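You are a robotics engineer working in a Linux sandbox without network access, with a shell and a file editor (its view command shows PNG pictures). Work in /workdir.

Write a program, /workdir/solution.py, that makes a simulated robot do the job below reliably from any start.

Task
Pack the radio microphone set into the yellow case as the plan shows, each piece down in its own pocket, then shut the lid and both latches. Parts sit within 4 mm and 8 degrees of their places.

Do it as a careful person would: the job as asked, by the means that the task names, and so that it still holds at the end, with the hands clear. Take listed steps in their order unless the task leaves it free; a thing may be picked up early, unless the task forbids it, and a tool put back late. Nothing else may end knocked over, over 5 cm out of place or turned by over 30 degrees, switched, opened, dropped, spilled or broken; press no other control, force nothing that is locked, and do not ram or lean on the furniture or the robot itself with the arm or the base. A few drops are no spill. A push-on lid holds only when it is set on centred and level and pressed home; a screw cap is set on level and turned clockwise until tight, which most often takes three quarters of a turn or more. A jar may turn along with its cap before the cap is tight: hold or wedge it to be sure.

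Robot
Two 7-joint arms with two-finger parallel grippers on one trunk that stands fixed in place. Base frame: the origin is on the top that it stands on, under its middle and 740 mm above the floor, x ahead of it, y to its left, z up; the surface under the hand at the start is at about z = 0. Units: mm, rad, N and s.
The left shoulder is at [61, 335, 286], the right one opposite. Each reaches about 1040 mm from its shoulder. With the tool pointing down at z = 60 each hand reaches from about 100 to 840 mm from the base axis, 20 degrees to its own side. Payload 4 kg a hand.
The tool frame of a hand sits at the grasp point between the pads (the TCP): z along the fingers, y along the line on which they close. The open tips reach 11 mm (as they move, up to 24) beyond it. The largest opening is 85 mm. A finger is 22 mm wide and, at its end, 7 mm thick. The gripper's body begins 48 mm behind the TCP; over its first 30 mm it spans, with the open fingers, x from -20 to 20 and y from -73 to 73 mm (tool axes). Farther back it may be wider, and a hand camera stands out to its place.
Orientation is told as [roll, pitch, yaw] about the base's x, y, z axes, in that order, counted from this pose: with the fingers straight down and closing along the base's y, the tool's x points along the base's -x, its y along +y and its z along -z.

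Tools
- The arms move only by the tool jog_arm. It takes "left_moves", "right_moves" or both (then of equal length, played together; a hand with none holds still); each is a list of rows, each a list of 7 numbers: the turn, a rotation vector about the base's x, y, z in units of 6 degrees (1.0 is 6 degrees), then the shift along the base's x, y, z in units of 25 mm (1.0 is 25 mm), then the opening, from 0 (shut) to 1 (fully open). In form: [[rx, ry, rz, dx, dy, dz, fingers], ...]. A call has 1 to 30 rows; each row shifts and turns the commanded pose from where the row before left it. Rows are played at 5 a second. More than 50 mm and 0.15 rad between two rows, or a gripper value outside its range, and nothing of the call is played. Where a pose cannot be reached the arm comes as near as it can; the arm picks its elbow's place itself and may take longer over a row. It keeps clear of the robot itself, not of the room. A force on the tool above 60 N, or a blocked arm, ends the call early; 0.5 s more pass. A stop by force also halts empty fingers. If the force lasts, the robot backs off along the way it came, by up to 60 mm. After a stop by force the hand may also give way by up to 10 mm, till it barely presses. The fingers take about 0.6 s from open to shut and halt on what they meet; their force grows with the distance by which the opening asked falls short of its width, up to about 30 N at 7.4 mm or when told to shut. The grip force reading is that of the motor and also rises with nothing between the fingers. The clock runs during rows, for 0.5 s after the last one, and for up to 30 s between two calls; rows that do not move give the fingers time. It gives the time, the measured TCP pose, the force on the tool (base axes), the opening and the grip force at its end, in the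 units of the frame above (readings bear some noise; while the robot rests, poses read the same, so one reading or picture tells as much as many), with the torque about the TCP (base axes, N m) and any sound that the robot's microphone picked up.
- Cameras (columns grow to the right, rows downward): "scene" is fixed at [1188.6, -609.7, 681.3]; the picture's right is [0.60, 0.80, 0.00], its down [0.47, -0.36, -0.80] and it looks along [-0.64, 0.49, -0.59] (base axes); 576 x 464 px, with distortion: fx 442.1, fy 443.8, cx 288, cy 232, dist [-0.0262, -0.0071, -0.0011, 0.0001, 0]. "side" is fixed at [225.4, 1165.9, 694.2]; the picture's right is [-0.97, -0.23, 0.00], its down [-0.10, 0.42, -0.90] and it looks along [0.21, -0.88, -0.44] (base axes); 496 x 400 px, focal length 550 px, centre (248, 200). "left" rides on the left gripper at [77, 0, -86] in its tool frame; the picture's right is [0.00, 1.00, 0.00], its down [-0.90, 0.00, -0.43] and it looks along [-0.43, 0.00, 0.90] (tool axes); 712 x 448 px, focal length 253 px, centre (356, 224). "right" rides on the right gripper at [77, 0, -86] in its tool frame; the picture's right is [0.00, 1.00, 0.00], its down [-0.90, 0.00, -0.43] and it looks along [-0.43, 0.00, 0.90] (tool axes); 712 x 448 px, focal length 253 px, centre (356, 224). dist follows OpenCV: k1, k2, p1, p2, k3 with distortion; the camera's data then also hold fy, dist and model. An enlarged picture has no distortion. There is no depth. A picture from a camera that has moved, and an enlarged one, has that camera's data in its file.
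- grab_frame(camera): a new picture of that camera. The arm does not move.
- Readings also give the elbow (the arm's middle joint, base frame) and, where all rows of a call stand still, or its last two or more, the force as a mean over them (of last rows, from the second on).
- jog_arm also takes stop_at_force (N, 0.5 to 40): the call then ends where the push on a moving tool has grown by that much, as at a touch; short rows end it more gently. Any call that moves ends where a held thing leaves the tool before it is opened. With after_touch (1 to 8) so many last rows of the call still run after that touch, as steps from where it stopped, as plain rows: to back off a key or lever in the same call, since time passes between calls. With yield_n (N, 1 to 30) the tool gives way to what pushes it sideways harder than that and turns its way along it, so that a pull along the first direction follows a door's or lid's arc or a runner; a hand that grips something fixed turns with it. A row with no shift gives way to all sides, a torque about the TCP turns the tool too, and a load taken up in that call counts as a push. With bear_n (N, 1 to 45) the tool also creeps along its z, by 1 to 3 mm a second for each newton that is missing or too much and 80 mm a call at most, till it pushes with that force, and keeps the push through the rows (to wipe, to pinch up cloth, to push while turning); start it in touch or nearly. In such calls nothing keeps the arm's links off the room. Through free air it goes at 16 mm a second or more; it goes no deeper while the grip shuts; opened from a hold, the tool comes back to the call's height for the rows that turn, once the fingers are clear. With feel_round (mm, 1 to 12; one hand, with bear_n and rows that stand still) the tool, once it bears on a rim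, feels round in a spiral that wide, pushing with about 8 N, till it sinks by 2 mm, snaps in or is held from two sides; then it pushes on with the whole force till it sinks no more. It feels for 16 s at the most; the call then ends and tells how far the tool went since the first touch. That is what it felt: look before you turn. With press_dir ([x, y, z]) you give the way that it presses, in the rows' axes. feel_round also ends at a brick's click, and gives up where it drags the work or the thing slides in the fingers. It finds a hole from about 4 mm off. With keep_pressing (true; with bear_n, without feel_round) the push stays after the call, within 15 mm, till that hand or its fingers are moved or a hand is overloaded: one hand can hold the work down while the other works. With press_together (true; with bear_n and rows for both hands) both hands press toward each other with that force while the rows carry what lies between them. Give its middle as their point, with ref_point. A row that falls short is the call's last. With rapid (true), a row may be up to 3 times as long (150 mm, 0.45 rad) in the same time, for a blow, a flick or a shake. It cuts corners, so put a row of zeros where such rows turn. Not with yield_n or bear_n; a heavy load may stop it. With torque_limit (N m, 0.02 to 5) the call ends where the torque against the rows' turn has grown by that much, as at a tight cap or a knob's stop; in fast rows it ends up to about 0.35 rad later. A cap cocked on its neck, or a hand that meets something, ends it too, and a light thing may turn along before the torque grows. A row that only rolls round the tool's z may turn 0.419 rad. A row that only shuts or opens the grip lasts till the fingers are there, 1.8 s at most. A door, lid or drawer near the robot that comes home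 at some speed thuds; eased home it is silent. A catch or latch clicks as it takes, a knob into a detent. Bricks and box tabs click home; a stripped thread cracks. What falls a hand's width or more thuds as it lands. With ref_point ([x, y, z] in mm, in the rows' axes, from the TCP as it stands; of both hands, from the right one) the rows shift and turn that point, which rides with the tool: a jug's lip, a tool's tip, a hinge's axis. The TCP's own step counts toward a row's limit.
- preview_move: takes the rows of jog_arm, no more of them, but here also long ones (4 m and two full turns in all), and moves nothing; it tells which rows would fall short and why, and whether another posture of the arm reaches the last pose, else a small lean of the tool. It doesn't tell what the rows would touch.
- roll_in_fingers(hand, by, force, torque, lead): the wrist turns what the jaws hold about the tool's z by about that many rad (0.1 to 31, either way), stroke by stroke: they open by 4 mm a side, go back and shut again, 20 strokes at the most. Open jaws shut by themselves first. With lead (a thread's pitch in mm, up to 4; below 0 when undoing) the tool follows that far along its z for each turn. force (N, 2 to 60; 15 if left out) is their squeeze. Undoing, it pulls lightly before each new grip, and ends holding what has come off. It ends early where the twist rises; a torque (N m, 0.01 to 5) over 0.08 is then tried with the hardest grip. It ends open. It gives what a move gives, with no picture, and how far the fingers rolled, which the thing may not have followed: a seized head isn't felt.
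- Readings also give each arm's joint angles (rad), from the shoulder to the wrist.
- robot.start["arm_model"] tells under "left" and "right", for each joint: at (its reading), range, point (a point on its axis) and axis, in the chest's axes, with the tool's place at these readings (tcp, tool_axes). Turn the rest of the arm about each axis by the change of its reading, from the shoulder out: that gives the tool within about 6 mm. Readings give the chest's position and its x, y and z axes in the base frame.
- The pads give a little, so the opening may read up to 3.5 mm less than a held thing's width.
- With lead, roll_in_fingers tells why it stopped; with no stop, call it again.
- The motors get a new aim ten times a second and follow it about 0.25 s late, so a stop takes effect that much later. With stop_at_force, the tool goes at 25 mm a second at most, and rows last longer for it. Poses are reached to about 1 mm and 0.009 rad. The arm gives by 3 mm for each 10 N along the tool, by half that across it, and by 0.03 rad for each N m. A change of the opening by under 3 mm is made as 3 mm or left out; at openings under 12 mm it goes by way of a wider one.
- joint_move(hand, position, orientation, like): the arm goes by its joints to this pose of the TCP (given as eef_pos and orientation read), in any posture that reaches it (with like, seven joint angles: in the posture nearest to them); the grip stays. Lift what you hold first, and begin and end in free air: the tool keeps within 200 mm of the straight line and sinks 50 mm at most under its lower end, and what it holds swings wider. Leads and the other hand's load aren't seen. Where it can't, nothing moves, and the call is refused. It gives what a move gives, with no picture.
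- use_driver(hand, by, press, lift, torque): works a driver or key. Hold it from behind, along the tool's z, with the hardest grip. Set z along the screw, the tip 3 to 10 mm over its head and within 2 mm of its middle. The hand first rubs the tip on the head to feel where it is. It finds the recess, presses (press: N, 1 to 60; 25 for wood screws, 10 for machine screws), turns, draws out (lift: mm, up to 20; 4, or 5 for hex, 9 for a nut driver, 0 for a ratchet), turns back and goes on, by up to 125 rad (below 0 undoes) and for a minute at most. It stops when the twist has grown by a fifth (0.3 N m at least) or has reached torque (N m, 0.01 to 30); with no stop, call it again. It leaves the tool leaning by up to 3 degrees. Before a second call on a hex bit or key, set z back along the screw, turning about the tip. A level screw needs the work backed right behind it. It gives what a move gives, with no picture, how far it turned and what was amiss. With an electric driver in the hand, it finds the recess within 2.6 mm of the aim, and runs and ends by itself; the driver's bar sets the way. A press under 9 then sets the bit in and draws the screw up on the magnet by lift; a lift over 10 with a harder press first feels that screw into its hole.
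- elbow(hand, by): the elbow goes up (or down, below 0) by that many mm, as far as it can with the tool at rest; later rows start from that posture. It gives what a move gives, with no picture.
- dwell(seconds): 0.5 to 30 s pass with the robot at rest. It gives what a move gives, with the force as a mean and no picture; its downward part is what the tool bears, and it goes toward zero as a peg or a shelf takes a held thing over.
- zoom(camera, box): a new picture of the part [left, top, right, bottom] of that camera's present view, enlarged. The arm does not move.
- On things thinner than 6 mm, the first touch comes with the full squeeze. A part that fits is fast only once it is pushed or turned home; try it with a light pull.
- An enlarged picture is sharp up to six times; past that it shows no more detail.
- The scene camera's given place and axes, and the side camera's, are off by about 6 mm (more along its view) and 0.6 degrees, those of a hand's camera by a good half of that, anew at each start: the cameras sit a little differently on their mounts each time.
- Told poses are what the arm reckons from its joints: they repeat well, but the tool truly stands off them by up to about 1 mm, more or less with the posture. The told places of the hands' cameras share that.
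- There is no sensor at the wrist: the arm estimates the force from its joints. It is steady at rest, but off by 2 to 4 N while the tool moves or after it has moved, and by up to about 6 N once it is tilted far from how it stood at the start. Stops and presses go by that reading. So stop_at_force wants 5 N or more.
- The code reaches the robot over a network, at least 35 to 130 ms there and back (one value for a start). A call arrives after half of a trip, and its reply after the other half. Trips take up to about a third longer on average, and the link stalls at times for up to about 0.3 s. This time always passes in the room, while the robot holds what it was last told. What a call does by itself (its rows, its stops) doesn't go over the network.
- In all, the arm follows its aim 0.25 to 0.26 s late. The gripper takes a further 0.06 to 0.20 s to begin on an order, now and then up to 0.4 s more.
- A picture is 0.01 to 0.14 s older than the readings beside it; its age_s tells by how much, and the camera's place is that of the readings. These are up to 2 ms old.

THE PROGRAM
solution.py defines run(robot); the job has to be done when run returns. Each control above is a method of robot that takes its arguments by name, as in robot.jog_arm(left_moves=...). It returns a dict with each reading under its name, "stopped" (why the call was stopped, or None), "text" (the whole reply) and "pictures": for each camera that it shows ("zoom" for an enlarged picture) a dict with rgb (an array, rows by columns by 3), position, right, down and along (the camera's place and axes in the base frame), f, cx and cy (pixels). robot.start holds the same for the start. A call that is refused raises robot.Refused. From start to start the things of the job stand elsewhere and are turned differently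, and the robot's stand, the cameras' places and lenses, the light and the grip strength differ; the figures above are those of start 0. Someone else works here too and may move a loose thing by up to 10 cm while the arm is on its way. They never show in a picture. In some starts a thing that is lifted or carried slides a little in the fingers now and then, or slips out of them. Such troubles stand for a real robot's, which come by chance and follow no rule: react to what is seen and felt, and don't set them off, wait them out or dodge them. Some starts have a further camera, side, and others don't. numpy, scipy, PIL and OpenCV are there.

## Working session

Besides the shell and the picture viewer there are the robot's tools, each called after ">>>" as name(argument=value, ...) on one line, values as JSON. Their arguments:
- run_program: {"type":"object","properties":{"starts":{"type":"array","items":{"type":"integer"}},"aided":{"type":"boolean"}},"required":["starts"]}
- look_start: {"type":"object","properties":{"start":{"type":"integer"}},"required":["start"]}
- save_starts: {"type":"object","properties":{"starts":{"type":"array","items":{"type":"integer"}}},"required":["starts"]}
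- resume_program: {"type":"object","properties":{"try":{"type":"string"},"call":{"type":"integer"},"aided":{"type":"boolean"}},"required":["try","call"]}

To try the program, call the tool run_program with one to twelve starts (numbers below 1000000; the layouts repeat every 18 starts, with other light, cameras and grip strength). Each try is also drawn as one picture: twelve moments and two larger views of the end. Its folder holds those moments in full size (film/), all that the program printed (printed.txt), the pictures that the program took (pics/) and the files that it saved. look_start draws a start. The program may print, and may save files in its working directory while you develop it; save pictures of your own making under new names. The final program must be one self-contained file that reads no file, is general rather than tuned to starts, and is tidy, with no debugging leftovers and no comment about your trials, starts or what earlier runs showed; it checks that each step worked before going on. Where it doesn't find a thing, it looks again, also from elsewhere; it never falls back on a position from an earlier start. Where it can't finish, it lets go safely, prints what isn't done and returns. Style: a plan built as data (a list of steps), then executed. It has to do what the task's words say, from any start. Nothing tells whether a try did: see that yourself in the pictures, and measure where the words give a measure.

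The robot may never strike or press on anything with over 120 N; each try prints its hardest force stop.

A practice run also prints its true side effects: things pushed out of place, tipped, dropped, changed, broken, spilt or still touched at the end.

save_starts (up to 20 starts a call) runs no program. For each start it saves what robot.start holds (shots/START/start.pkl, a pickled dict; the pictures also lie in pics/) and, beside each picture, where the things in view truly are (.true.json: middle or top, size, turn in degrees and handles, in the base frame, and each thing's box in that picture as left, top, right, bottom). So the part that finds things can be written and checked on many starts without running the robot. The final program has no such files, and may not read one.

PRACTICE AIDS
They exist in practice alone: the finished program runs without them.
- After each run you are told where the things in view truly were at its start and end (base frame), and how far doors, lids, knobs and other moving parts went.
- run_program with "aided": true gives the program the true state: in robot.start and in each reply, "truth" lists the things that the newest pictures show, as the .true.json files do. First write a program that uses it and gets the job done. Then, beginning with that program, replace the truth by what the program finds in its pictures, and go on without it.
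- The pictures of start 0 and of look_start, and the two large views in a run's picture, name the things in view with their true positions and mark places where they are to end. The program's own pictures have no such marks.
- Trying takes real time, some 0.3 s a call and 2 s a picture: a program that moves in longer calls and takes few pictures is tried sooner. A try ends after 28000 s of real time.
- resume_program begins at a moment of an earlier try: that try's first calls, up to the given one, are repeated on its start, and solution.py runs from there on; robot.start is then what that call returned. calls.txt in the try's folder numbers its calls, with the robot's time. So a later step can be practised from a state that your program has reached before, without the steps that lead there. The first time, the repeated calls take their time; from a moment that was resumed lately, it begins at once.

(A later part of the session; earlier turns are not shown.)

View /workdir/out/m.png

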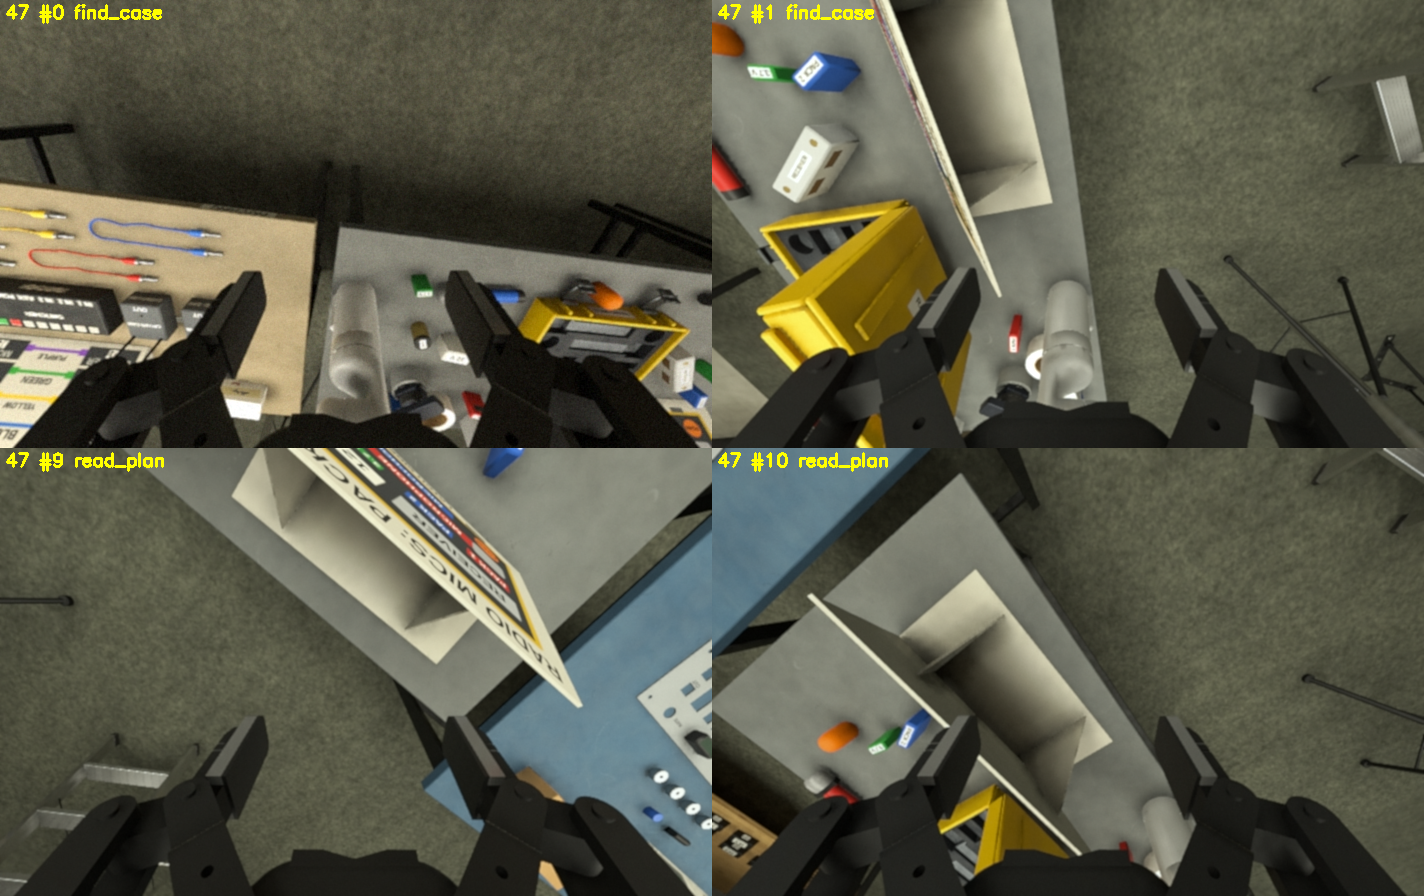

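```bash
cd /workdir; ls; wc -l src/*.py; ls dev; ls runs | tail -30
```

```text
dev
out
pics
runs
shots
solution.py
src
start0
     9 src/0_head.py
   184 src/a_geometry.py
   158 src/b_things.py
   206 src/c_arm.py
   181 src/d_grasps.py
   246 src/e_pictures.py
   167 src/f_outlines.py
   171 src/g_finding.py
   174 src/h_hand.py
   329 src/i_workplace.py
   209 src/j_packing.py
   145 src/k_closing.py
   117 src/l_job.py
    41 src/z_plan.py
  2337 total
a1.py
base.py
brief.sh
build.py
debug.py
drops.py
edit1.py
ex1.py
ex2.py
ex3.py
ex4.py
ex5.py
ex6.py
ex7.py
ex8.py
ex9.py
fake.py
h1.py
h2.py
h3.py
h4.py
h5.py
k1.py
kin0.py
l1.py
l2.py
l3.py
l4.py
lib.py
m1.py
m2.py
m3.py
m4.py
m5.py
m6.py
m7.py
m8.py
m9.py
mont.py
o1.py
o2.py
o3.py
o4.py
o5.py
only_survey.py
p1.py
p2.py
p3.py
r1.py
s1.py
s2.py
s3.py
s4.py
show.py
show2.py
show3.py
sub.py
summ.py
t1.py
t2.py
t3.py
t4.py
tools.py
v1.py
v2.py
v3.py
v4.py
v5.py
v6.py
v7.py
v8.py
vis.py
watches.py
x1.py
x2.py
012_start4
013_start4
014_start4
015_start4
016_start4
017_start1
017_start2
018_start18
018_start19
018_start21
018_start25
018_start26
018_start31
019_start31
020_start18
021_start41
021_start46
021_start51
022_start36
022_start38
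022_start39
022_start40
022_start42
022_start45
022_start47
022_start48
022_start49
022_start50
022_start52
022_start53
```

```bash
cd /workdir; cat src/0_head.py src/a_geometry.py src/b_things.py
```

```text
"""Packs the radio microphone set into the yellow case, then shuts the lid and both latches."""

import itertools
from collections import Counter, namedtuple

import cv2
import numpy as np
from PIL import Image, ImageDraw, ImageFont
from scipy.spatial.transform import Rotation
# ---------------------------------------------------------------- geometry

DOWN = np.diag([-1.0, 1.0, -1.0])       # the tool's axes at orientation [0, 0, 0]
UP = np.array([0.0, 0.0, 1.0])
LENS = np.array([77.0, 0.0, -86.0])     # a hand camera's place in its tool frame
FULL_OPENING, WIDEST_GRIP = 85.0, 70.0


def turn(roll=0.0, pitch=0.0, yaw=0.0):
    return Rotation.from_euler("xyz", [roll, pitch, yaw]).as_matrix()


def spin(vector):
    return Rotation.from_rotvec(vector).as_matrix()


def wrap(angle):
    return (angle + np.pi) % (2 * np.pi) - np.pi


def unit(vector):
    return vector / np.maximum(np.linalg.norm(vector, axis=-1, keepdims=True), 1e-9)


class Frame:
    """A rigid placement; calling it maps local points to the outer frame."""

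    def __init__(self, origin=(0, 0, 0), axes=None):
        self.origin = np.array(origin, float)
        self.axes = np.eye(3) if axes is None else np.array(axes, float)

    @staticmethod
    def flat(x, y, yaw, z=0.0):
        return Frame((x, y, z), turn(yaw=yaw))

    @staticmethod
    def of_tool(pose):
        return Frame(pose[:3], turn(*pose[3:]) @ DOWN)

    def __call__(self, points):
        return np.asarray(points, float) @ self.axes.T + self.origin

    def __matmul__(self, inner):
        return Frame(self(inner.origin), self.axes @ inner.axes)

    def inverse(self):
        return Frame(-self.origin @ self.axes, self.axes.T)

    def local(self, points):
        return (np.asarray(points, float) - self.origin) @ self.axes

    def shifted(self, shift):
        return Frame(self.origin + shift, self.axes)

    @property
    def yaw(self):
        return np.arctan2(self.axes[1, 0], self.axes[0, 0])

    def tool_pose(self, near_yaw=0.0):
        """[x, y, z, roll, pitch, yaw] of a tool in this frame."""
        roll, pitch, yaw = Rotation.from_matrix(self.axes @ DOWN).as_euler("xyz")
        return np.r_[self.origin, roll, pitch, near_yaw + wrap(yaw - near_yaw)]


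def shifted(pose, shift):
    return np.r_[pose[:3] + shift, pose[3:]]


def tool_axes(poses):
    return Rotation.from_euler("xyz", poses[:, 3:]).as_matrix() @ DOWN


def between(poses, stride=20.0, swing=0.1):
    """Closely spaced poses along straight legs through the given ones."""
    out = [np.array(poses[:1], float)]
    for a, b in zip(poses, poses[1:]):
        count = max(np.linalg.norm(b[:3] - a[:3]) / stride, np.abs(b[3:] - a[3:]).sum() / swing, 1)
        out.append(np.linspace(a, b, int(np.ceil(count)) + 1)[1:])
    return np.concatenate(out)


def oblong(x, y, z, length, width):
    return np.array([(x + sx * length / 2, y + sy * width / 2, z) for sx, sy in ((-1, -1), (1, -1), (1, 1), (-1, 1))])


def circle(x, y, z, radius, count=40):
    angles = np.arange(count) * 2 * np.pi / count
    return np.c_[x + radius * np.cos(angles), y + radius * np.sin(angles), np.full(count, z)]


Solid = namedtuple("Solid", "name frame half round")


def block(name, frame, low, high, round=False):
    """A box, or an upright cylinder, between two corners in a frame."""
    low, high = np.array(low, float), np.array(high, float)
    return Solid(name, frame @ Frame((low + high) / 2), (high - low) / 2, round)


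def rod(name, a, b, radius):
    """A cylinder between two points."""
    a, b = np.array(a, float), np.array(b, float)
    along = unit(b - a)
    across = unit(np.cross(along, np.eye(3)[np.argmin(np.abs(along))]))
    frame = Frame((a + b) / 2, np.c_[across, np.cross(along, across), along])
    return Solid(name, frame, np.array([radius, radius, np.linalg.norm(b - a) / 2]), True)


class Solids:
    """A set of obstacles that answers distance and line-of-sight questions."""

    def __init__(self, solids):
        self.solids = list(solids)
        self.centre = np.array([s.frame.origin for s in self.solids], np.float32).reshape(-1, 3)
        self.axes = np.array([s.frame.axes for s in self.solids], np.float32).reshape(-1, 3, 3)
        self.half = np.array([s.half for s in self.solids], np.float32).reshape(-1, 3)
        self.extent = np.einsum("mij,mj->mi", np.abs(self.axes), self.half)

    def clearance(self, centres, radii, far=40.0):
        """The least gap to each set of spheres (sets, spheres, 3), up to `far`."""
        points = centres.reshape(-1, 3).astype(np.float32)
        radii = np.broadcast_to(radii, centres.shape[:2]).ravel().astype(np.float32)
        x, y, z = np.ascontiguousarray(points.T)
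        reach = radii + np.float32(far)
        gaps = np.full(len(points), far, np.float32)
        for solid, centre, axes, half, extent in zip(self.solids, self.centre, self.axes, self.half, self.extent):
            near = np.flatnonzero((np.abs(z - centre[2]) - extent[2] < reach) & (np.abs(x - centre[0]) - extent[0] < reach)
                                  & (np.abs(y - centre[1]) - extent[1] < reach))
            if len(near):
                local = np.abs((points[near] - centre) @ axes)
                if solid.round:
                    local[:, :2] = np.hypot(local[:, :1], local[:, 1:2]) * np.float32([1, 0])
                over = local - half
                gap = np.linalg.norm(np.maximum(over, 0), axis=1) + np.minimum(over.max(1), 0)
                gaps[near] = np.minimum(gaps[near], gap - radii[near])
        return gaps.reshape(centres.shape[:2]).min(1)

    def hide(self, eye, points, spare=1.5):
        """Which points are out of sight from the eye."""
        start = np.einsum("mi,mij->mj", eye - self.centre, self.axes)
        way = np.einsum("ni,mij->nmj", points - eye, self.axes) + 1e-9
        one, two = (-self.half - start) / way, (self.half - start) / way
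        enter, leave = np.minimum(one, two).max(2), np.maximum(one, two).min(2)
        limit = 1 - spare / np.linalg.norm(points - eye, axis=1)
        return ((enter < leave) & (leave > 0) & (enter < limit[:, None])).any(1)


def tip_reach(opening):
    """How far the finger tips reach beyond the TCP at an opening."""
    return np.sqrt(57.5 ** 2 - (opening / 2 - 5.7) ** 2) - 33.0


def chain(a, b, radius, count):
    return np.c_[np.linspace(a, b, count), np.full(count, radius)]


def hand_spheres(opening):
    """Spheres (x, y, z, radius) in the tool frame that fill the gripper, its camera and the wrist."""
    half, tip = opening / 2, tip_reach(opening)
    crank = np.radians(33.3) - np.arcsin((half - 5.7) / 57.5)
    knuckle = np.array([0, 30.6 + 31.7 * np.cos(crank), -83.5 + 31.7 * np.sin(crank)])
    heel = np.array([0, half + 25.5, tip - 51])
    quarter = np.concatenate([
        chain((7.7, half + 3.5, tip - 3.3), (7.7, half + 3.5, tip - 35), 3.7, 8),
        chain((4, half + 7, tip - 21), (5, half + 8, tip - 33), 5.5, 3),
        chain((11, half + 9, tip - 43), heel + (11, 0, 2), 7.5, 3),
        chain(heel + (11, 3, -6), knuckle + (11, 0, 0), 8, 4),
        chain((13, half + 6, tip - 52), (13, 13, -77), 7, 4),
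        chain((5, 45, -82), (5, 28, -84), 12, 2),
    ])
    fingers = np.concatenate([quarter * (sx, sy, 1, 1) for sx in (1, -1) for sy in (1, -1)])
    tips = np.array([(0, side * (half + 3.5), tip - 3.5, 3.7) for side in (1, -1)])
    body = np.concatenate([
        chain((0, -17, -82), (0, 17, -82), 22, 3),
        chain((14, -16, -57), (14, 16, -57), 6, 5),
        chain((0, 0, -110), (0, 0, -130), 40, 2),
        chain((0, 0, -160), (0, 0, -310), 43, 7),
        chain((-40, 0, -94), (-40, 0, -112), 17, 2),
        chain((82, 0, -97), (82, 0, -97), 20, 1),
        chain((62, 0, -110), (45, 0, -120), 11, 2),
        chain((66, -34, -150), (66, 34, -150), 17, 5),
        chain((42, -32, -150), (42, 32, -150), 17, 2),
    ])
    return np.concatenate([fingers, tips, body])
# ---------------------------------------------------------------- the set, the case, the plan and the stand
# Case frame: origin on the table under the case's middle, x along the hinge, -y toward the latches.
# Piece frame: origin in the piece's middle, z up and x along its print (a microphone's head at +x).

FOAM_TOP, POCKET_FLOOR, CHANNEL_FLOOR, RIM = 46.0, 26.0, 39.0, 62.0
LID_OPEN, LATCH_OPEN = np.radians(100), np.radians(70)
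LID_DEPTH = 48.0
SHEET_LEAN = np.radians(60.5)
MIC_RADIUS = 15.0
MIC_ROLLS = np.radians([15, -15])     # its twelve-sided body lies still in the channel only when rolled onto a flat

Kind = namedtuple("Kind", "name form size tint bevel label text")
RECEIVER = Kind("receiver", "box", (140, 42, 64), "pale", 3.0, (60, 16), "RECEIVER")
ADAPTER = Kind("mains adapter", "box", (70, 36, 56), "pale", 3.0, None, "12 V")
RED_PACK = Kind("red belt pack", "box", (58, 22, 66), "red", 2.6, (46.4, 13.6), "PACK 1")
BLUE_PACK = Kind("blue belt pack", "box", (58, 22, 66), "blue", 2.6, (46.4, 13.6), "PACK 2")
CELL = Kind("spare cell", "box", (36, 20, 58), "green", 2.4, (28.8, 12.4), "3.7 V")
TIN = Kind("lapel tin", "round", (42, 42, 52), "gold", 0.0, (28.5, 14), "LAPEL")
WINDSHIELD = Kind("windshield", "round", (42, 42, 60), "orange", 0.0, None, None)
RED_MIC = Kind("red microphone", "mic", (202, 48, 42), "red", 0.0, None, None)
BLUE_MIC = Kind("blue microphone", "mic", (202, 48, 42), "blue", 0.0, None, None)
THE_SET = [RED_MIC, BLUE_MIC, RED_PACK, BLUE_PACK, CELL, CELL, WINDSHIELD, WINDSHIELD, RECEIVER, ADAPTER, TIN]

Pocket = namedtuple("Pocket", "name kinds x y yaw")
POCKETS = [
    Pocket("rear microphone pocket", (RED_MIC, BLUE_MIC), -41.1, -30.2, np.pi),
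    Pocket("front microphone pocket", (BLUE_MIC, RED_MIC), 41.1, -84.2, 0.0),
    Pocket("right windshield pocket", (WINDSHIELD,), 118.2, -30.2, 0.0),
    Pocket("left windshield pocket", (WINDSHIELD,), -118.2, -84.2, 0.0),
    Pocket("adapter pocket", (ADAPTER,), 46.1, 76.0, 0.0),
    Pocket("tin pocket", (TIN,), 120.3, 76.0, 0.0),
    Pocket("receiver pocket", (RECEIVER,), -75.2, 76.0, 0.0),
    Pocket("outer cell pocket", (CELL,), 108.3, 22.0, 0.0),
    Pocket("inner cell pocket", (CELL,), 42.1, 22.0, 0.0),
    Pocket("outer belt pack pocket", (RED_PACK, BLUE_PACK), -112.2, 22.0, 0.0),
    Pocket("inner belt pack pocket", (BLUE_PACK, RED_PACK), -34.1, 22.0, 0.0),
]


def seat(pocket):
    """Where a piece sits in its pocket, in the case frame."""
    kind = pocket.kinds[0]
    height = CHANNEL_FLOOR + MIC_RADIUS - 0.5 if kind.form == "mic" else POCKET_FLOOR + kind.size[2] / 2
    return Frame.flat(pocket.x, pocket.y, pocket.yaw, height)


def rests(kind):
    """Each way in which a piece can rest on the table: its frame there, and the quarter turns that stand it up."""
    length, width, height = kind.size
    if kind.form == "mic":
        return [(Frame((0, 0, 19), turn(pitch=-0.039)), 0)]
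    ways = [(height, 0, 0, 0), (length, 0, 90, 1), (length, 0, -90, 1), (height, 180, 0, 2)]
    ways += [(width, roll, 0, 1 if length <= WIDEST_GRIP else 2) for roll in (90, -90) if kind.form == "box"]
    return [(Frame((0, 0, tall / 2), turn(*np.radians([roll, pitch]))), turns) for tall, roll, pitch, turns in ways]


class Piece:
    def __init__(self, kind, frame):
        self.kind, self.frame = kind, frame
        self.pocket = self.seat = None

    @property
    def turns(self):
        """The quarter turns that stand it up; 3 if it lies on other things."""
        lean, height = np.arccos(np.clip(self.frame.axes[2, 2], -1, 1)), self.frame.origin[2]
        return next((turns for frame, turns in rests(self.kind)
                     if abs(np.arccos(frame.axes[2, 2]) - lean) < 0.1 and abs(frame.origin[2] - height) < 4), 3)

    def solids(self):
        name, half = self.kind.name, np.array(self.kind.size) / 2
        if self.kind.form == "mic":
            return [rod(name, *self.frame([(x0, 0, 0), (x1, 0, 0)]), radius)
                    for x0, x1, radius in ((-101, 49, MIC_RADIUS), (49, 61, 24), (61, 101, 20))]
        return [block(name, self.frame, -half, half, self.kind.form == "round")]

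    def skin(self):
        """Small spheres spread over the piece, in its own frame."""
        spheres = []
        for solid in Piece(self.kind, Frame()).solids():
            grid = np.array(list(itertools.product(*(np.linspace(-1, 1, int(half // 12) + 2) for half in solid.half))))
            if solid.round:
                grid[:, :2] /= np.maximum(np.linalg.norm(grid[:, :2], axis=1, keepdims=True), 1)
            spheres.append(np.c_[solid.frame(grid * (solid.half - 3)), np.full(len(grid), 3.0)])
        return np.concatenate(spheres)


def lid_frame(angle):
    return Frame((0, 125, RIM), turn(roll=-angle))


def latch_frame(x, angle):
    return Frame((x, -131, 22), turn(roll=angle))


class Case:
    def __init__(self, frame):
        self.frame = frame
        self.lid = LID_OPEN
        self.latches = {100.0: LATCH_OPEN, -100.0: LATCH_OPEN}

    def holds(self, points):
        """Which points lie over the tray."""
        return (np.abs(self.frame.local(points)[..., :2]) < (165, 125)).all(-1)

    def solids(self):
        base, lid = self.frame, self.frame @ lid_frame(self.lid)
        out = [block("foam", base, (-165, -125, 0), (165, 125, FOAM_TOP - 2)),
               block("lid", lid, (-168, -253, 33), (168, 0, LID_DEPTH + 4)),
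               block("lid", lid, (-125, -257, 0), (125, -250, 16)),
               block("tab", lid, (-35, -278, 22), (35, -250, 30))]
        for x0, y0, x1, y1 in ((-165, -125, 165, -118), (-165, 118, 165, 125), (-165, -125, -158, 125), (158, -125, 165, 125)):
            out.append(block("wall", base, (x0, y0, 0), (x1, y1, RIM)))
            out.append(block("lid", lid, (x0, y0 - 125, 0), (x1, y1 - 125, LID_DEPTH)))
        for x, angle in self.latches.items():
            out.append(block("latch", base @ latch_frame(x, angle), (-18, -25, 0), (18, 3, 60)))
            out.append(block("ribs", base, (x - 28, -137, 0), (x + 28, -125, RIM)))
        return out


def sheet_frame(board):
    """The plan's sheet: origin in the middle of its lower edge, y up its face."""
    return board @ Frame((0, -96.5, 0), turn(roll=SHEET_LEAN))


def on_sheet(points):
    """Where the plan draws points of the case, in the board's frame."""
    return sheet_frame(Frame())(np.asarray(points, float) * (1.09, 0.92, 0) + (0, 150, 0))


def board_solids(board):
    return [block("plan", sheet_frame(board), (-213, 0, -12), (213, 303, 3)),
            block("plan", board, (-213, -20, 0), (213, 100, 130)),
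            block("plan", board, (-213, 30, 0), (213, 70, 240))]


TABLE = block("table", Frame(), (-2000, -2000, -100), (2000, 2000, 0))
MAST = [rod("mast", (-10, 0, 0), (-10, 0, 120), 50),
        block("mast", Frame(), (-112, -27, 98), (82, 27, 122)),
        rod("mast", (0, 0, 120), (-170, 0, 900), 24)]


class Scene:
    """What is known of the things on the table."""

    def __init__(self):
        self.case = self.board = None
        self.pieces = []

    def solids(self, without=None):
        out = [TABLE, *MAST]
        out += self.case.solids() if self.case else []
        out += board_solids(self.board) if self.board else []
        for piece in self.pieces:
            if piece.pocket:
                piece.frame = self.case.frame @ piece.seat
            if piece is not without:
                out += piece.solids()
        return out
```

```bash
cd /workdir; cat src/c_arm.py src/d_grasps.py
```

```text
# ---------------------------------------------------------------- arms and routes

WRIST = 310.0                                                       # from the TCP back to the wrist
JOINT_SPARE = np.array([0.15, 0.1, 0.15, 0.05, 0.15, 0.06, 0.12])   # kept from the ends of the joints' ranges
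ELBOW_BEND = 0.3                                                    # the least bend of a stretched arm
LINK_RADIUS = 47.0
ROUTE_GAP, LINK_GAP = 22.0, 10.0

Route = namedtuple("Route", "poses joints")


class Arm:
    """An arm's kinematics, and how its controller follows a path of the tool."""

    def __init__(self, side, start):
        model = start["arm_model"][side]
        chest = Frame(start["chest position"], np.transpose(start["chest axes"]))
        self.at = np.array(model["at"])
        self.points = chest(model["point"])
        self.hinges = unit(np.array(model["axis"]) @ chest.axes.T)
        self.tool = chest @ Frame(model["tcp"], np.transpose(model["tool_axes"]))
        self.low, self.high = np.transpose(model["range"]) + np.outer([1, -1], JOINT_SPARE)
        self.low[3] = ELBOW_BEND
        self.skew = np.cross(np.eye(3), self.hinges[:, None])
        self.square = self.skew @ self.skew
        self.shoulder = np.r_[self.points[0, :2], self.points[1, 2]]
        self.upper, self.fore = np.linalg.norm(np.diff(self.points[1::2], axis=0), axis=1)
        self.base = rod("arm base", self.shoulder * (1, 1, 0), self.shoulder + 50 * UP, 48)
        self.swing = np.sign(self.hinges[0, 2])                      # the first joint's sense about z
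        self.twist = -np.sign(self.hinges[6] @ self.tool.axes[:, 2])  # the last joint's, with the fingers down

    def forward(self, joints):
        """The joints' points and axes, the TCP and the tool's axes."""
        change = (joints - self.at)[:, None, None]
        turns = np.eye(3) + np.sin(change) * self.skew + (1 - np.cos(change)) * self.square
        total = np.empty((8, 3, 3))
        total[0] = np.eye(3)
        for i in range(7):
            np.dot(total[i], turns[i], out=total[i + 1])
        links = np.diff(np.r_[np.zeros((1, 3)), self.points, self.tool.origin[None]], axis=0)
        points = np.cumsum(np.einsum("nij,nj->ni", total, links), axis=0)
        return points[:7], np.einsum("nij,nj->ni", total[:7], self.hinges), points[7], total[7] @ self.tool.axes

    def correction(self, joints, origin, axes):
        """The least change of the joints toward a tool frame, the error before it, and the free motions."""
        points, hinges, tcp, now = self.forward(joints)
        off = axes @ now.T
        error = np.r_[(origin - tcp) / 300, (off - off.T)[[2, 0, 1], [1, 2, 0]] / 2]
        lever = (tcp - points) / 300
        sweep = hinges[:, [1, 2, 0]] * lever[:, [2, 0, 1]] - hinges[:, [2, 0, 1]] * lever[:, [1, 2, 0]]
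        jacobian = np.r_[sweep.T, hinges.T]
        inverse = np.linalg.solve(jacobian @ jacobian.T + 3e-4 * np.eye(6), jacobian).T
        return inverse @ error, np.linalg.norm(error), np.eye(7) - inverse @ jacobian

    def follow(self, joints, poses):
        """The joint angles along closely spaced poses, or None where the arm cannot keep to them."""
        low, high = np.minimum(self.low, joints - 0.02), np.maximum(self.high, joints + 0.02)
        track = []
        for origin, axes in zip(poses[:, :3], tool_axes(poses)):
            change, error, _ = self.correction(joints, origin, axes)
            joints = joints + change
            if error > 0.2 or np.abs(change).max() > 0.35 or (joints < low).any() or (joints > high).any():
                return None
            track.append(joints)
        return np.array(track)

    def bearing(self, pose):
        return np.arctan2(*(self.wrist(pose) - self.shoulder)[1::-1])

    def wrist(self, pose):
        return pose[:3] - WRIST * Frame.of_tool(pose).axes[:, 2]

    def elbow_up(self, poses):
        """Elbows and wrists at poses with the elbow on top, the arm's stretch, and whether the joints allow it."""
        fingers = tool_axes(poses)[:, :, 2]
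        wrists = poses[:, :3] - WRIST * fingers
        stretch = np.linalg.norm(wrists - self.shoulder, axis=1)
        along = unit(wrists - self.shoulder)
        foot = (self.upper ** 2 - self.fore ** 2 + stretch ** 2) / (2 * stretch)
        rise = np.sqrt(np.maximum(self.upper ** 2 - foot ** 2, 0))
        elbows = self.shoulder + foot[:, None] * along + rise[:, None] * unit(UP - along[:, 2:] * along)
        bend = np.arccos(np.clip((unit(elbows - self.shoulder) * unit(wrists - elbows)).sum(1), -1, 1))
        nod = np.arccos(np.clip((unit(wrists - elbows) * fingers).sum(1), -1, 1))
        return elbows, wrists, stretch, (bend > self.low[3] + 0.03) & (bend < self.high[3] - 0.03) & (nod < self.high[5] - 0.02)

    def posture(self, pose):
        """The joint angles with the elbow on top for a pose, or None."""
        bearing, frame = self.bearing(pose), Frame.of_tool(pose)
        for last in (0.0, 2.1, -2.1):
            joints = np.array([self.swing * bearing, 0.5, 0, 1.4, 0, 1.2, last])
            if np.trace(self.forward(joints)[3].T @ frame.axes) < 0.5:
                continue
            for step in range(40):
                change, error, free = self.correction(joints, frame.origin, frame.axes)
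                if step < 32:
                    change = change + free @ (0.4 * np.array([self.swing * bearing - joints[0], 0, -joints[2], 0, 0, 0, 0]))
                joints = joints + change * min(1, 0.4 / max(np.abs(change).max(), 1e-9))
            joints[::2] = wrap(joints[::2])
            if error < 0.01 and (joints > self.low).all() and (joints < self.high).all():
                return joints
        return None

    def solids(self, joints, opening):
        """The whole arm as an obstacle."""
        points, _, tcp, axes = self.forward(joints)
        tool = Frame(tcp, axes)
        corners = [points[1], points[3], points[5], tool((0, 0, -100))]
        links = [rod("arm", a - 30 * unit(b - a), b + 30 * unit(b - a), 50) for a, b in zip(corners, corners[1:])]
        return [self.base, *links,
                block("arm", tool, (-20, -opening / 2 - 14, -45), (20, opening / 2 + 14, tip_reach(opening))),
                block("arm", tool, (-22, -76, -100), (22, 76, -20)),
                block("arm", tool, (0, -52, -170), (103, 52, -76))]


class Space:
    """The room that one arm has to move in."""

    def __init__(self, arm, solids):
        self.arm = arm
        self.for_links = Solids(solids)
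        self.for_hand = Solids([*solids, arm.base])

    def gaps(self, poses, spheres):
        """The clearance of spheres that ride on the tool, at each pose."""
        centres = np.einsum("nij,kj->nki", tool_axes(poses), spheres[:, :3]) + poses[:, None, :3]
        return self.for_hand.clearance(centres, spheres[:, 3])

    def link_gaps(self, elbows, wrists):
        share = np.linspace(0, 1, 13)[:, None]
        upper = self.arm.shoulder + share[3:] * (elbows - self.arm.shoulder)[:, None]
        fore = elbows[:, None] + share[1:] * (wrists - elbows)[:, None]
        return self.for_links.clearance(np.concatenate([upper, fore], axis=1), LINK_RADIUS)

    def arm_gaps(self, poses):
        """The links' clearance at poses with the elbow on top (below 0 where out of reach), and the stretch."""
        elbows, wrists, stretch, allowed = self.arm.elbow_up(poses)
        return np.where(allowed, self.link_gaps(elbows, wrists), -1.0), stretch

    def trace(self, joints, poses):
        """The joint angles after straight legs through poses, or None if the arm jams or its links hit something."""
        track = self.arm.follow(joints, between(poses))
        if track is None:
            return None
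        points = np.array([self.arm.forward(q)[0] for q in np.r_[track[:-1:2], track[-1:]]])
        gaps = self.link_gaps(points[:, 3], points[:, 5])
        return track[-1] if gaps.min() >= min(LINK_GAP, gaps[0] - 1) else None

    def free(self, poses, spheres):
        """Whether the hand keeps well clear on the way; near the ends it may be as close as it is there."""
        way = between(poses)
        gaps = self.arm_gaps(way)[0]
        if gaps.min() < min(LINK_GAP, gaps[0] - 1):
            return False
        gaps = self.gaps(way, spheres)
        run = np.r_[0, np.cumsum(np.linalg.norm(np.diff(way[:, :3], axis=0), axis=1))]
        need = np.minimum(ROUTE_GAP, np.minimum(gaps[0] - 2 + 0.08 * run, gaps[-1] - 2 + 0.08 * (run[-1] - run)))
        return gaps[-1] > 0 and (gaps >= need).all()

    def windings(self, joints, start, goal):
        """The goal with each yaw that the wrist can turn to from here."""
        swing = self.arm.bearing(goal) - self.arm.bearing(start)
        turns = sorted(wrap(goal[5] - start[5]) + 2 * np.pi * np.arange(-1, 2), key=abs)
        return [np.r_[goal[:5], start[5] + by] for by in turns
                if abs(joints[6] + self.arm.twist * (by - swing)) < np.pi + 0.4]

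    def ways(self, start, goal, loaded, count):
        """Lists of corner poses from start to goal: plain ones first, then detours, short and low ones first."""
        def raised(pose, height, along_tool=False):
            way = unit(self.arm.wrist(pose) - pose[:3]) if along_tool else UP
            return shifted(pose, way * max(height - pose[2], 0) / way[2])

        def effort(poses):
            poses = np.array(poses)
            return np.linalg.norm(np.diff(poses[:, :3], axis=0), axis=1).sum() + loaded * 2 * poses[:, 2].max()

        top = max(start[2], goal[2])
        found = [[start, raised(start, h), raised(goal, h), goal] for h in (top, top + 50, 250, 390) if h >= top]
        dice = np.random.default_rng(0)
        for _ in range(count):
            height = dice.uniform(min(start[2], goal[2], 200), 420)
            a, b = (raised(pose, height * dice.choice([1, 1, 0.7, 0]), dice.random() < 0.5) for pose in (start, goal))
            shares = np.sort(dice.uniform(0.1, 0.9, dice.integers(1, 3)))
            aside = dice.normal(0, 130, 2)
            vias = []
            for share, turned in zip(shares, np.sort(np.clip(shares + dice.normal(0, 0.4, len(shares)), 0, 1))):
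                via = np.r_[a[:2] + share * (b[:2] - a[:2]) + aside + dice.normal(0, 70, 2), height, a[3:] + turned * (b[3:] - a[3:])]
                if not loaded:
                    via[3:5] *= dice.integers(2)
                vias.append(via)
            found.append([start, a, *vias, b, goal])
        return [[start, goal]] + sorted(found, key=effort)

    def route(self, joints, start, goal, spheres, loaded=False, detours=150, approved=lambda poses: True):
        """A clear way that the arm can follow, or None."""
        goals = self.windings(joints, start, goal)
        patience = 10
        for options in zip(*(self.ways(start, end, loaded, detours) for end in goals)):
            for poses in options:
                if self.free(poses, spheres):
                    arrival = self.trace(joints, poses)
                    if arrival is not None and approved(poses[1:]):
                        return Route(poses[1:], arrival)
                    patience -= 1
                    if not patience:
                        return None
        return None
# ---------------------------------------------------------------- choosing how to take and place a piece

HOVER = 75.0            # how far above its grasp the hand looks at a piece, and how far it lifts it
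CARRY_BOTTOM = 104.0    # the height of a carried piece's underside over the case
LET_GO = 8.0            # how much wider than the piece the fingers open where they set it down
TILTS = np.radians([0, 12, -12, 24, -24, 35, -35, 45, -45])

Grasp = namedtuple("Grasp", "frame width twist cost")   # the closing fingers turn the piece by twist
Target = namedtuple("Target", "frame floor cost")       # the finger tips have to stay above floor
Transfer = namedtuple("Transfer", "hand piece grasp target opening rise")


def grasp_at(centre, heading, tilt, width, below):
    """The tool frame whose pads straddle a point and reach that far below it."""
    axes = turn(pitch=tilt, yaw=heading) @ DOWN
    beyond = (below - 11 * abs(np.sin(tilt))) / np.cos(tilt)
    return Frame(centre - axes[:, 2] * (tip_reach(width) - beyond), axes)


def fallen_grasps(piece):
    """The ways to take a piece however it lies, in its own frame."""
    kind, up = piece.kind, piece.frame.axes[2]
    size = np.array([2 * MIC_RADIUS - 1] * 3 if kind.form == "mic" else kind.size, float)
    if kind.form == "box":
        sides = [(across, width) for across, width in zip(np.eye(3), size) if width <= WIDEST_GRIP]
    else:
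        axis = np.eye(3)[0 if kind.form == "mic" else 2]
        level = unit(np.cross(axis, up + 1e-6))
        sides = [(spin(angle * axis) @ level, size[1]) for angle in np.radians(range(0, 180, 30))]
        sides = [side for side in sides if abs(side[0] @ up) < 0.3] + [(axis, size[2])] * (kind.form == "round")
    found = []
    for (side, width), sign, tilt, short in itertools.product(sides, (1, -1), TILTS, (-6, 2, 10)):
        if abs(side @ up) < 0.72:
            across = sign * side
            along = spin(tilt * across) @ unit(across * (up @ across) - up)
            axes = np.c_[np.cross(across, along), across, along]
            depth = max(short, np.abs(along) @ size / 2 - 42 + short)
            for aside in (0, 12, -12) if piece.turns > 2 else (0,):
                tip = (15.0 * (kind.form == "mic"), 0, 0) + axes @ (aside, 0, -depth)
                cost = (tilt / 0.6) ** 2 + 3 * abs(side @ up) + short / 3 + abs(aside) / 6 + 2
                found.append(Grasp(Frame(tip - along * tip_reach(width), axes), width, 0.0, cost))
    return found


def grasps(piece, awkward):
    """The ways to take a piece from above, in its own frame; awkward ones turn it on the table first."""
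    if piece.turns:
        return fallen_grasps(piece)
    kind = piece.kind
    length, width, height = kind.size
    twists, rolls = (0,), (0,)
    if kind.form == "mic":
        centre, below, rolls = (15, 0, 0), 6, MIC_ROLLS
        sides = [(heading, 2 * MIC_RADIUS - 1, 0) for heading in (0, 180)]
    elif kind.form == "round":
        centre, below = (0, 0, height / 2 - (23 if kind is WINDSHIELD else 12)), 11
        sides = [(heading, width, 0) for heading in range(0, 360, 30)]
    else:
        centre, below, sides = (0, 0, height / 2 - 13), 13, [(0, width, 0), (180, width, 0)]
        sides += [(90, length, 2.5), (270, length, 2.5)] if length <= WIDEST_GRIP else []
        twists = (20, -20, 35, -35) if awkward else (0,)
    found = []
    for (heading, span, cost), tilt, twist, roll in itertools.product(sides, TILTS, twists, rolls):
        if not (twist and span > width):
            frame = grasp_at(np.array(centre, float), np.radians(heading), tilt, span, below + 3 * abs(tilt) * (kind.form != "mic"))
            found.append(Grasp(Frame(axes=turn(roll)) @ frame, span, np.radians(twist), cost + (tilt / 0.3) ** 2 + abs(twist) / 8))
    return found


def seats(case, pocket, either_way):
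    """The ways a piece fits its pocket: with its print reading as on the plan, or either way."""
    kind, place = pocket.kinds[0], case @ seat(pocket)
    if kind.form == "mic":
        return [Target(place @ Frame(axes=turn(roll)), FOAM_TOP + 1, 0.0) for roll in MIC_ROLLS]
    return [Target(place @ Frame.flat(0, 0, np.radians(angle)), FOAM_TOP + 1, 9.0 * bool(angle and kind.text))
            for angle in range(0, 360, 180 if kind.form == "box" else 90) if either_way or not (angle and kind.text)]


def taking(piece, grasp):
    """The tool's pose at which it takes a piece."""
    return (piece.frame @ Frame.flat(0, 0, grasp.twist) @ grasp.frame).tool_pose()


def putting(target, tool, width):
    """The tool's pose at which it lets a piece go; tool is its frame in the piece's."""
    frame = target.frame @ tool
    tips = frame(oblong(0, 0, tip_reach(width), 22, width + 14))
    return shifted(frame.tool_pose(), UP * max(0, target.floor - tips[:, 2].min()))


def over(pose, kind, target):
    """The pose above a place at which a carried piece clears everything in the case."""
    return shifted(pose, UP * (CARRY_BOTTOM - target.frame.origin[2] + np.abs(target.frame.axes[2]) @ kind.size / 2))


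def crowding(gap, least):
    return np.where(gap < least, np.inf, 12 / (np.abs(gap) + 1))


def stroke_costs(space, strokes, opening, least):
    """What straight strokes (from, to) cost in closeness and reach; infinite where there is no room."""
    share = np.array([0, 0.12, 0.3, 0.55, 1])[:, None]
    poses = np.concatenate([a + share * (b - a) for a, b in strokes])
    hand = space.gaps(poses, hand_spheres(opening)).reshape(len(strokes), -1).min(1)
    links, stretch = (part.reshape(len(strokes), -1) for part in space.arm_gaps(poses))
    strain = np.maximum(stretch.max(1) - 680, 0) / 20 + np.maximum(300 - stretch.min(1), 0) / 20
    return crowding(hand, least) + 4 * crowding(links.min(1), LINK_GAP + 2) + strain


def placings(space, kind, tool, width, targets, least=1.5):
    """(cost, target, pose) for each target at which a hand has room to set a piece down; tool is its frame in the piece's."""
    def upright(target):
        _, across, along = (target.frame.axes @ tool.axes)[2]
        return abs(across) < 0.35 and along < -0.6

    targets = list(filter(upright, targets))
    if not targets:
        return []
    puts = [putting(target, tool, width) for target in targets]
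    costs = stroke_costs(space, [(put, over(put, kind, target)) for put, target in zip(puts, targets)], width + LET_GO, least)
    falls = [put[2] - target.frame(tool.origin)[2] for put, target in zip(puts, targets)]
    return [(cost + target.cost + fall, target, put) for cost, target, put, fall in zip(costs, targets, puts, falls) if cost < np.inf and fall < 4]


def transfers(hand, solids, piece, targets, awkward=False):
    """(cost, transfer) for each way in which the hand has room to take the piece and to set it down."""
    arm, space = hand.arm, Space(hand.arm, solids)
    own, skin = Solids(piece.solids()), piece.skin()
    found = []
    for grasp in grasps(piece, awkward):
        take = taking(piece, grasp)
        if not space.arm.elbow_up(take[None])[3][0]:
            continue
        turned = (piece.frame @ Frame.flat(0, 0, grasp.twist))(skin[:, :3])
        rises = [UP] + ([unit(arm.wrist(take) - take[:3]) / np.cos(take[4])] if abs(take[4]) > 0.1 else [])
        takes = []
        for rise, spare in itertools.product(rises, (28, 15)):
            span = (grasp.width + 22 * abs(np.sin(grasp.twist))) / np.cos(grasp.twist)
            opening = min(span + spare, FULL_OPENING)
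            spheres = hand_spheres(opening)
            touch = own.clearance(Frame.of_tool(take)(spheres[:, :3]) + np.outer([0, 12, 25], rise)[:, None], spheres[:, 3])
            lifted = space.for_hand.clearance(turned + np.outer([12, 30, 50, HOVER], rise)[:, None], skin[:, 3])
            if touch.min() > 1 and (lifted.min() > 4 or rise is UP and not grasp.twist):
                cost = stroke_costs(space, [(take, shifted(take, HOVER * rise))], opening, 3)[0]
                takes.append((cost + 20 / spare + (rise is not UP), opening, rise))
        takes = sorted((option for option in takes if option[0] < np.inf), key=lambda option: option[0])
        if not takes:
            continue
        for cost, target, put in placings(space, piece.kind, grasp.frame, grasp.width, targets):
            cost += grasp.cost + np.linalg.norm(take[:3] - arm.shoulder) / 250 + np.linalg.norm(take[:3] - put[:3]) / 100
            found.append((cost + takes[0][0], Transfer(hand, piece, grasp, target, *takes[0][1:])))
    return found


def load_spheres(piece, held, opening):
    """The hand with a piece in it; held is the piece's frame in the tool's."""
    skin = piece.skin()
    return np.r_[hand_spheres(opening), np.c_[held(skin[:, :3]), skin[:, 3]]]


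def rehearse(transfer, solids):
    """The poses that lead to the piece and those that follow, if the arm can go through them all from where it is."""
    hand, piece, grasp = transfer[:3]
    before, after = Space(hand.arm, solids + piece.solids()), Space(hand.arm, solids)
    lift = HOVER * transfer.rise
    way_in = before.route(hand.joints, hand.aim, shifted(taking(piece, grasp), lift), hand_spheres(transfer.opening))
    if way_in is None:
        return None
    hover = way_in.poses[-1]
    fetch = [hover, shifted(hover, -lift), hover]
    joints = after.trace(way_in.joints, fetch)
    if joints is None:
        return None
    put = putting(transfer.target, grasp.frame, grasp.width)
    carry = after.route(joints, hover, over(put, piece.kind, transfer.target),
                        load_spheres(piece, grasp.frame.inverse(), grasp.width), loaded=True)
    if carry is None:
        return None
    above = carry.poses[-1]
    leave = [above, np.r_[put[:3], above[3:]], above]
    return None if after.trace(carry.joints, leave) is None else (way_in.poses, fetch[1:] + carry.poses + leave[1:])
```

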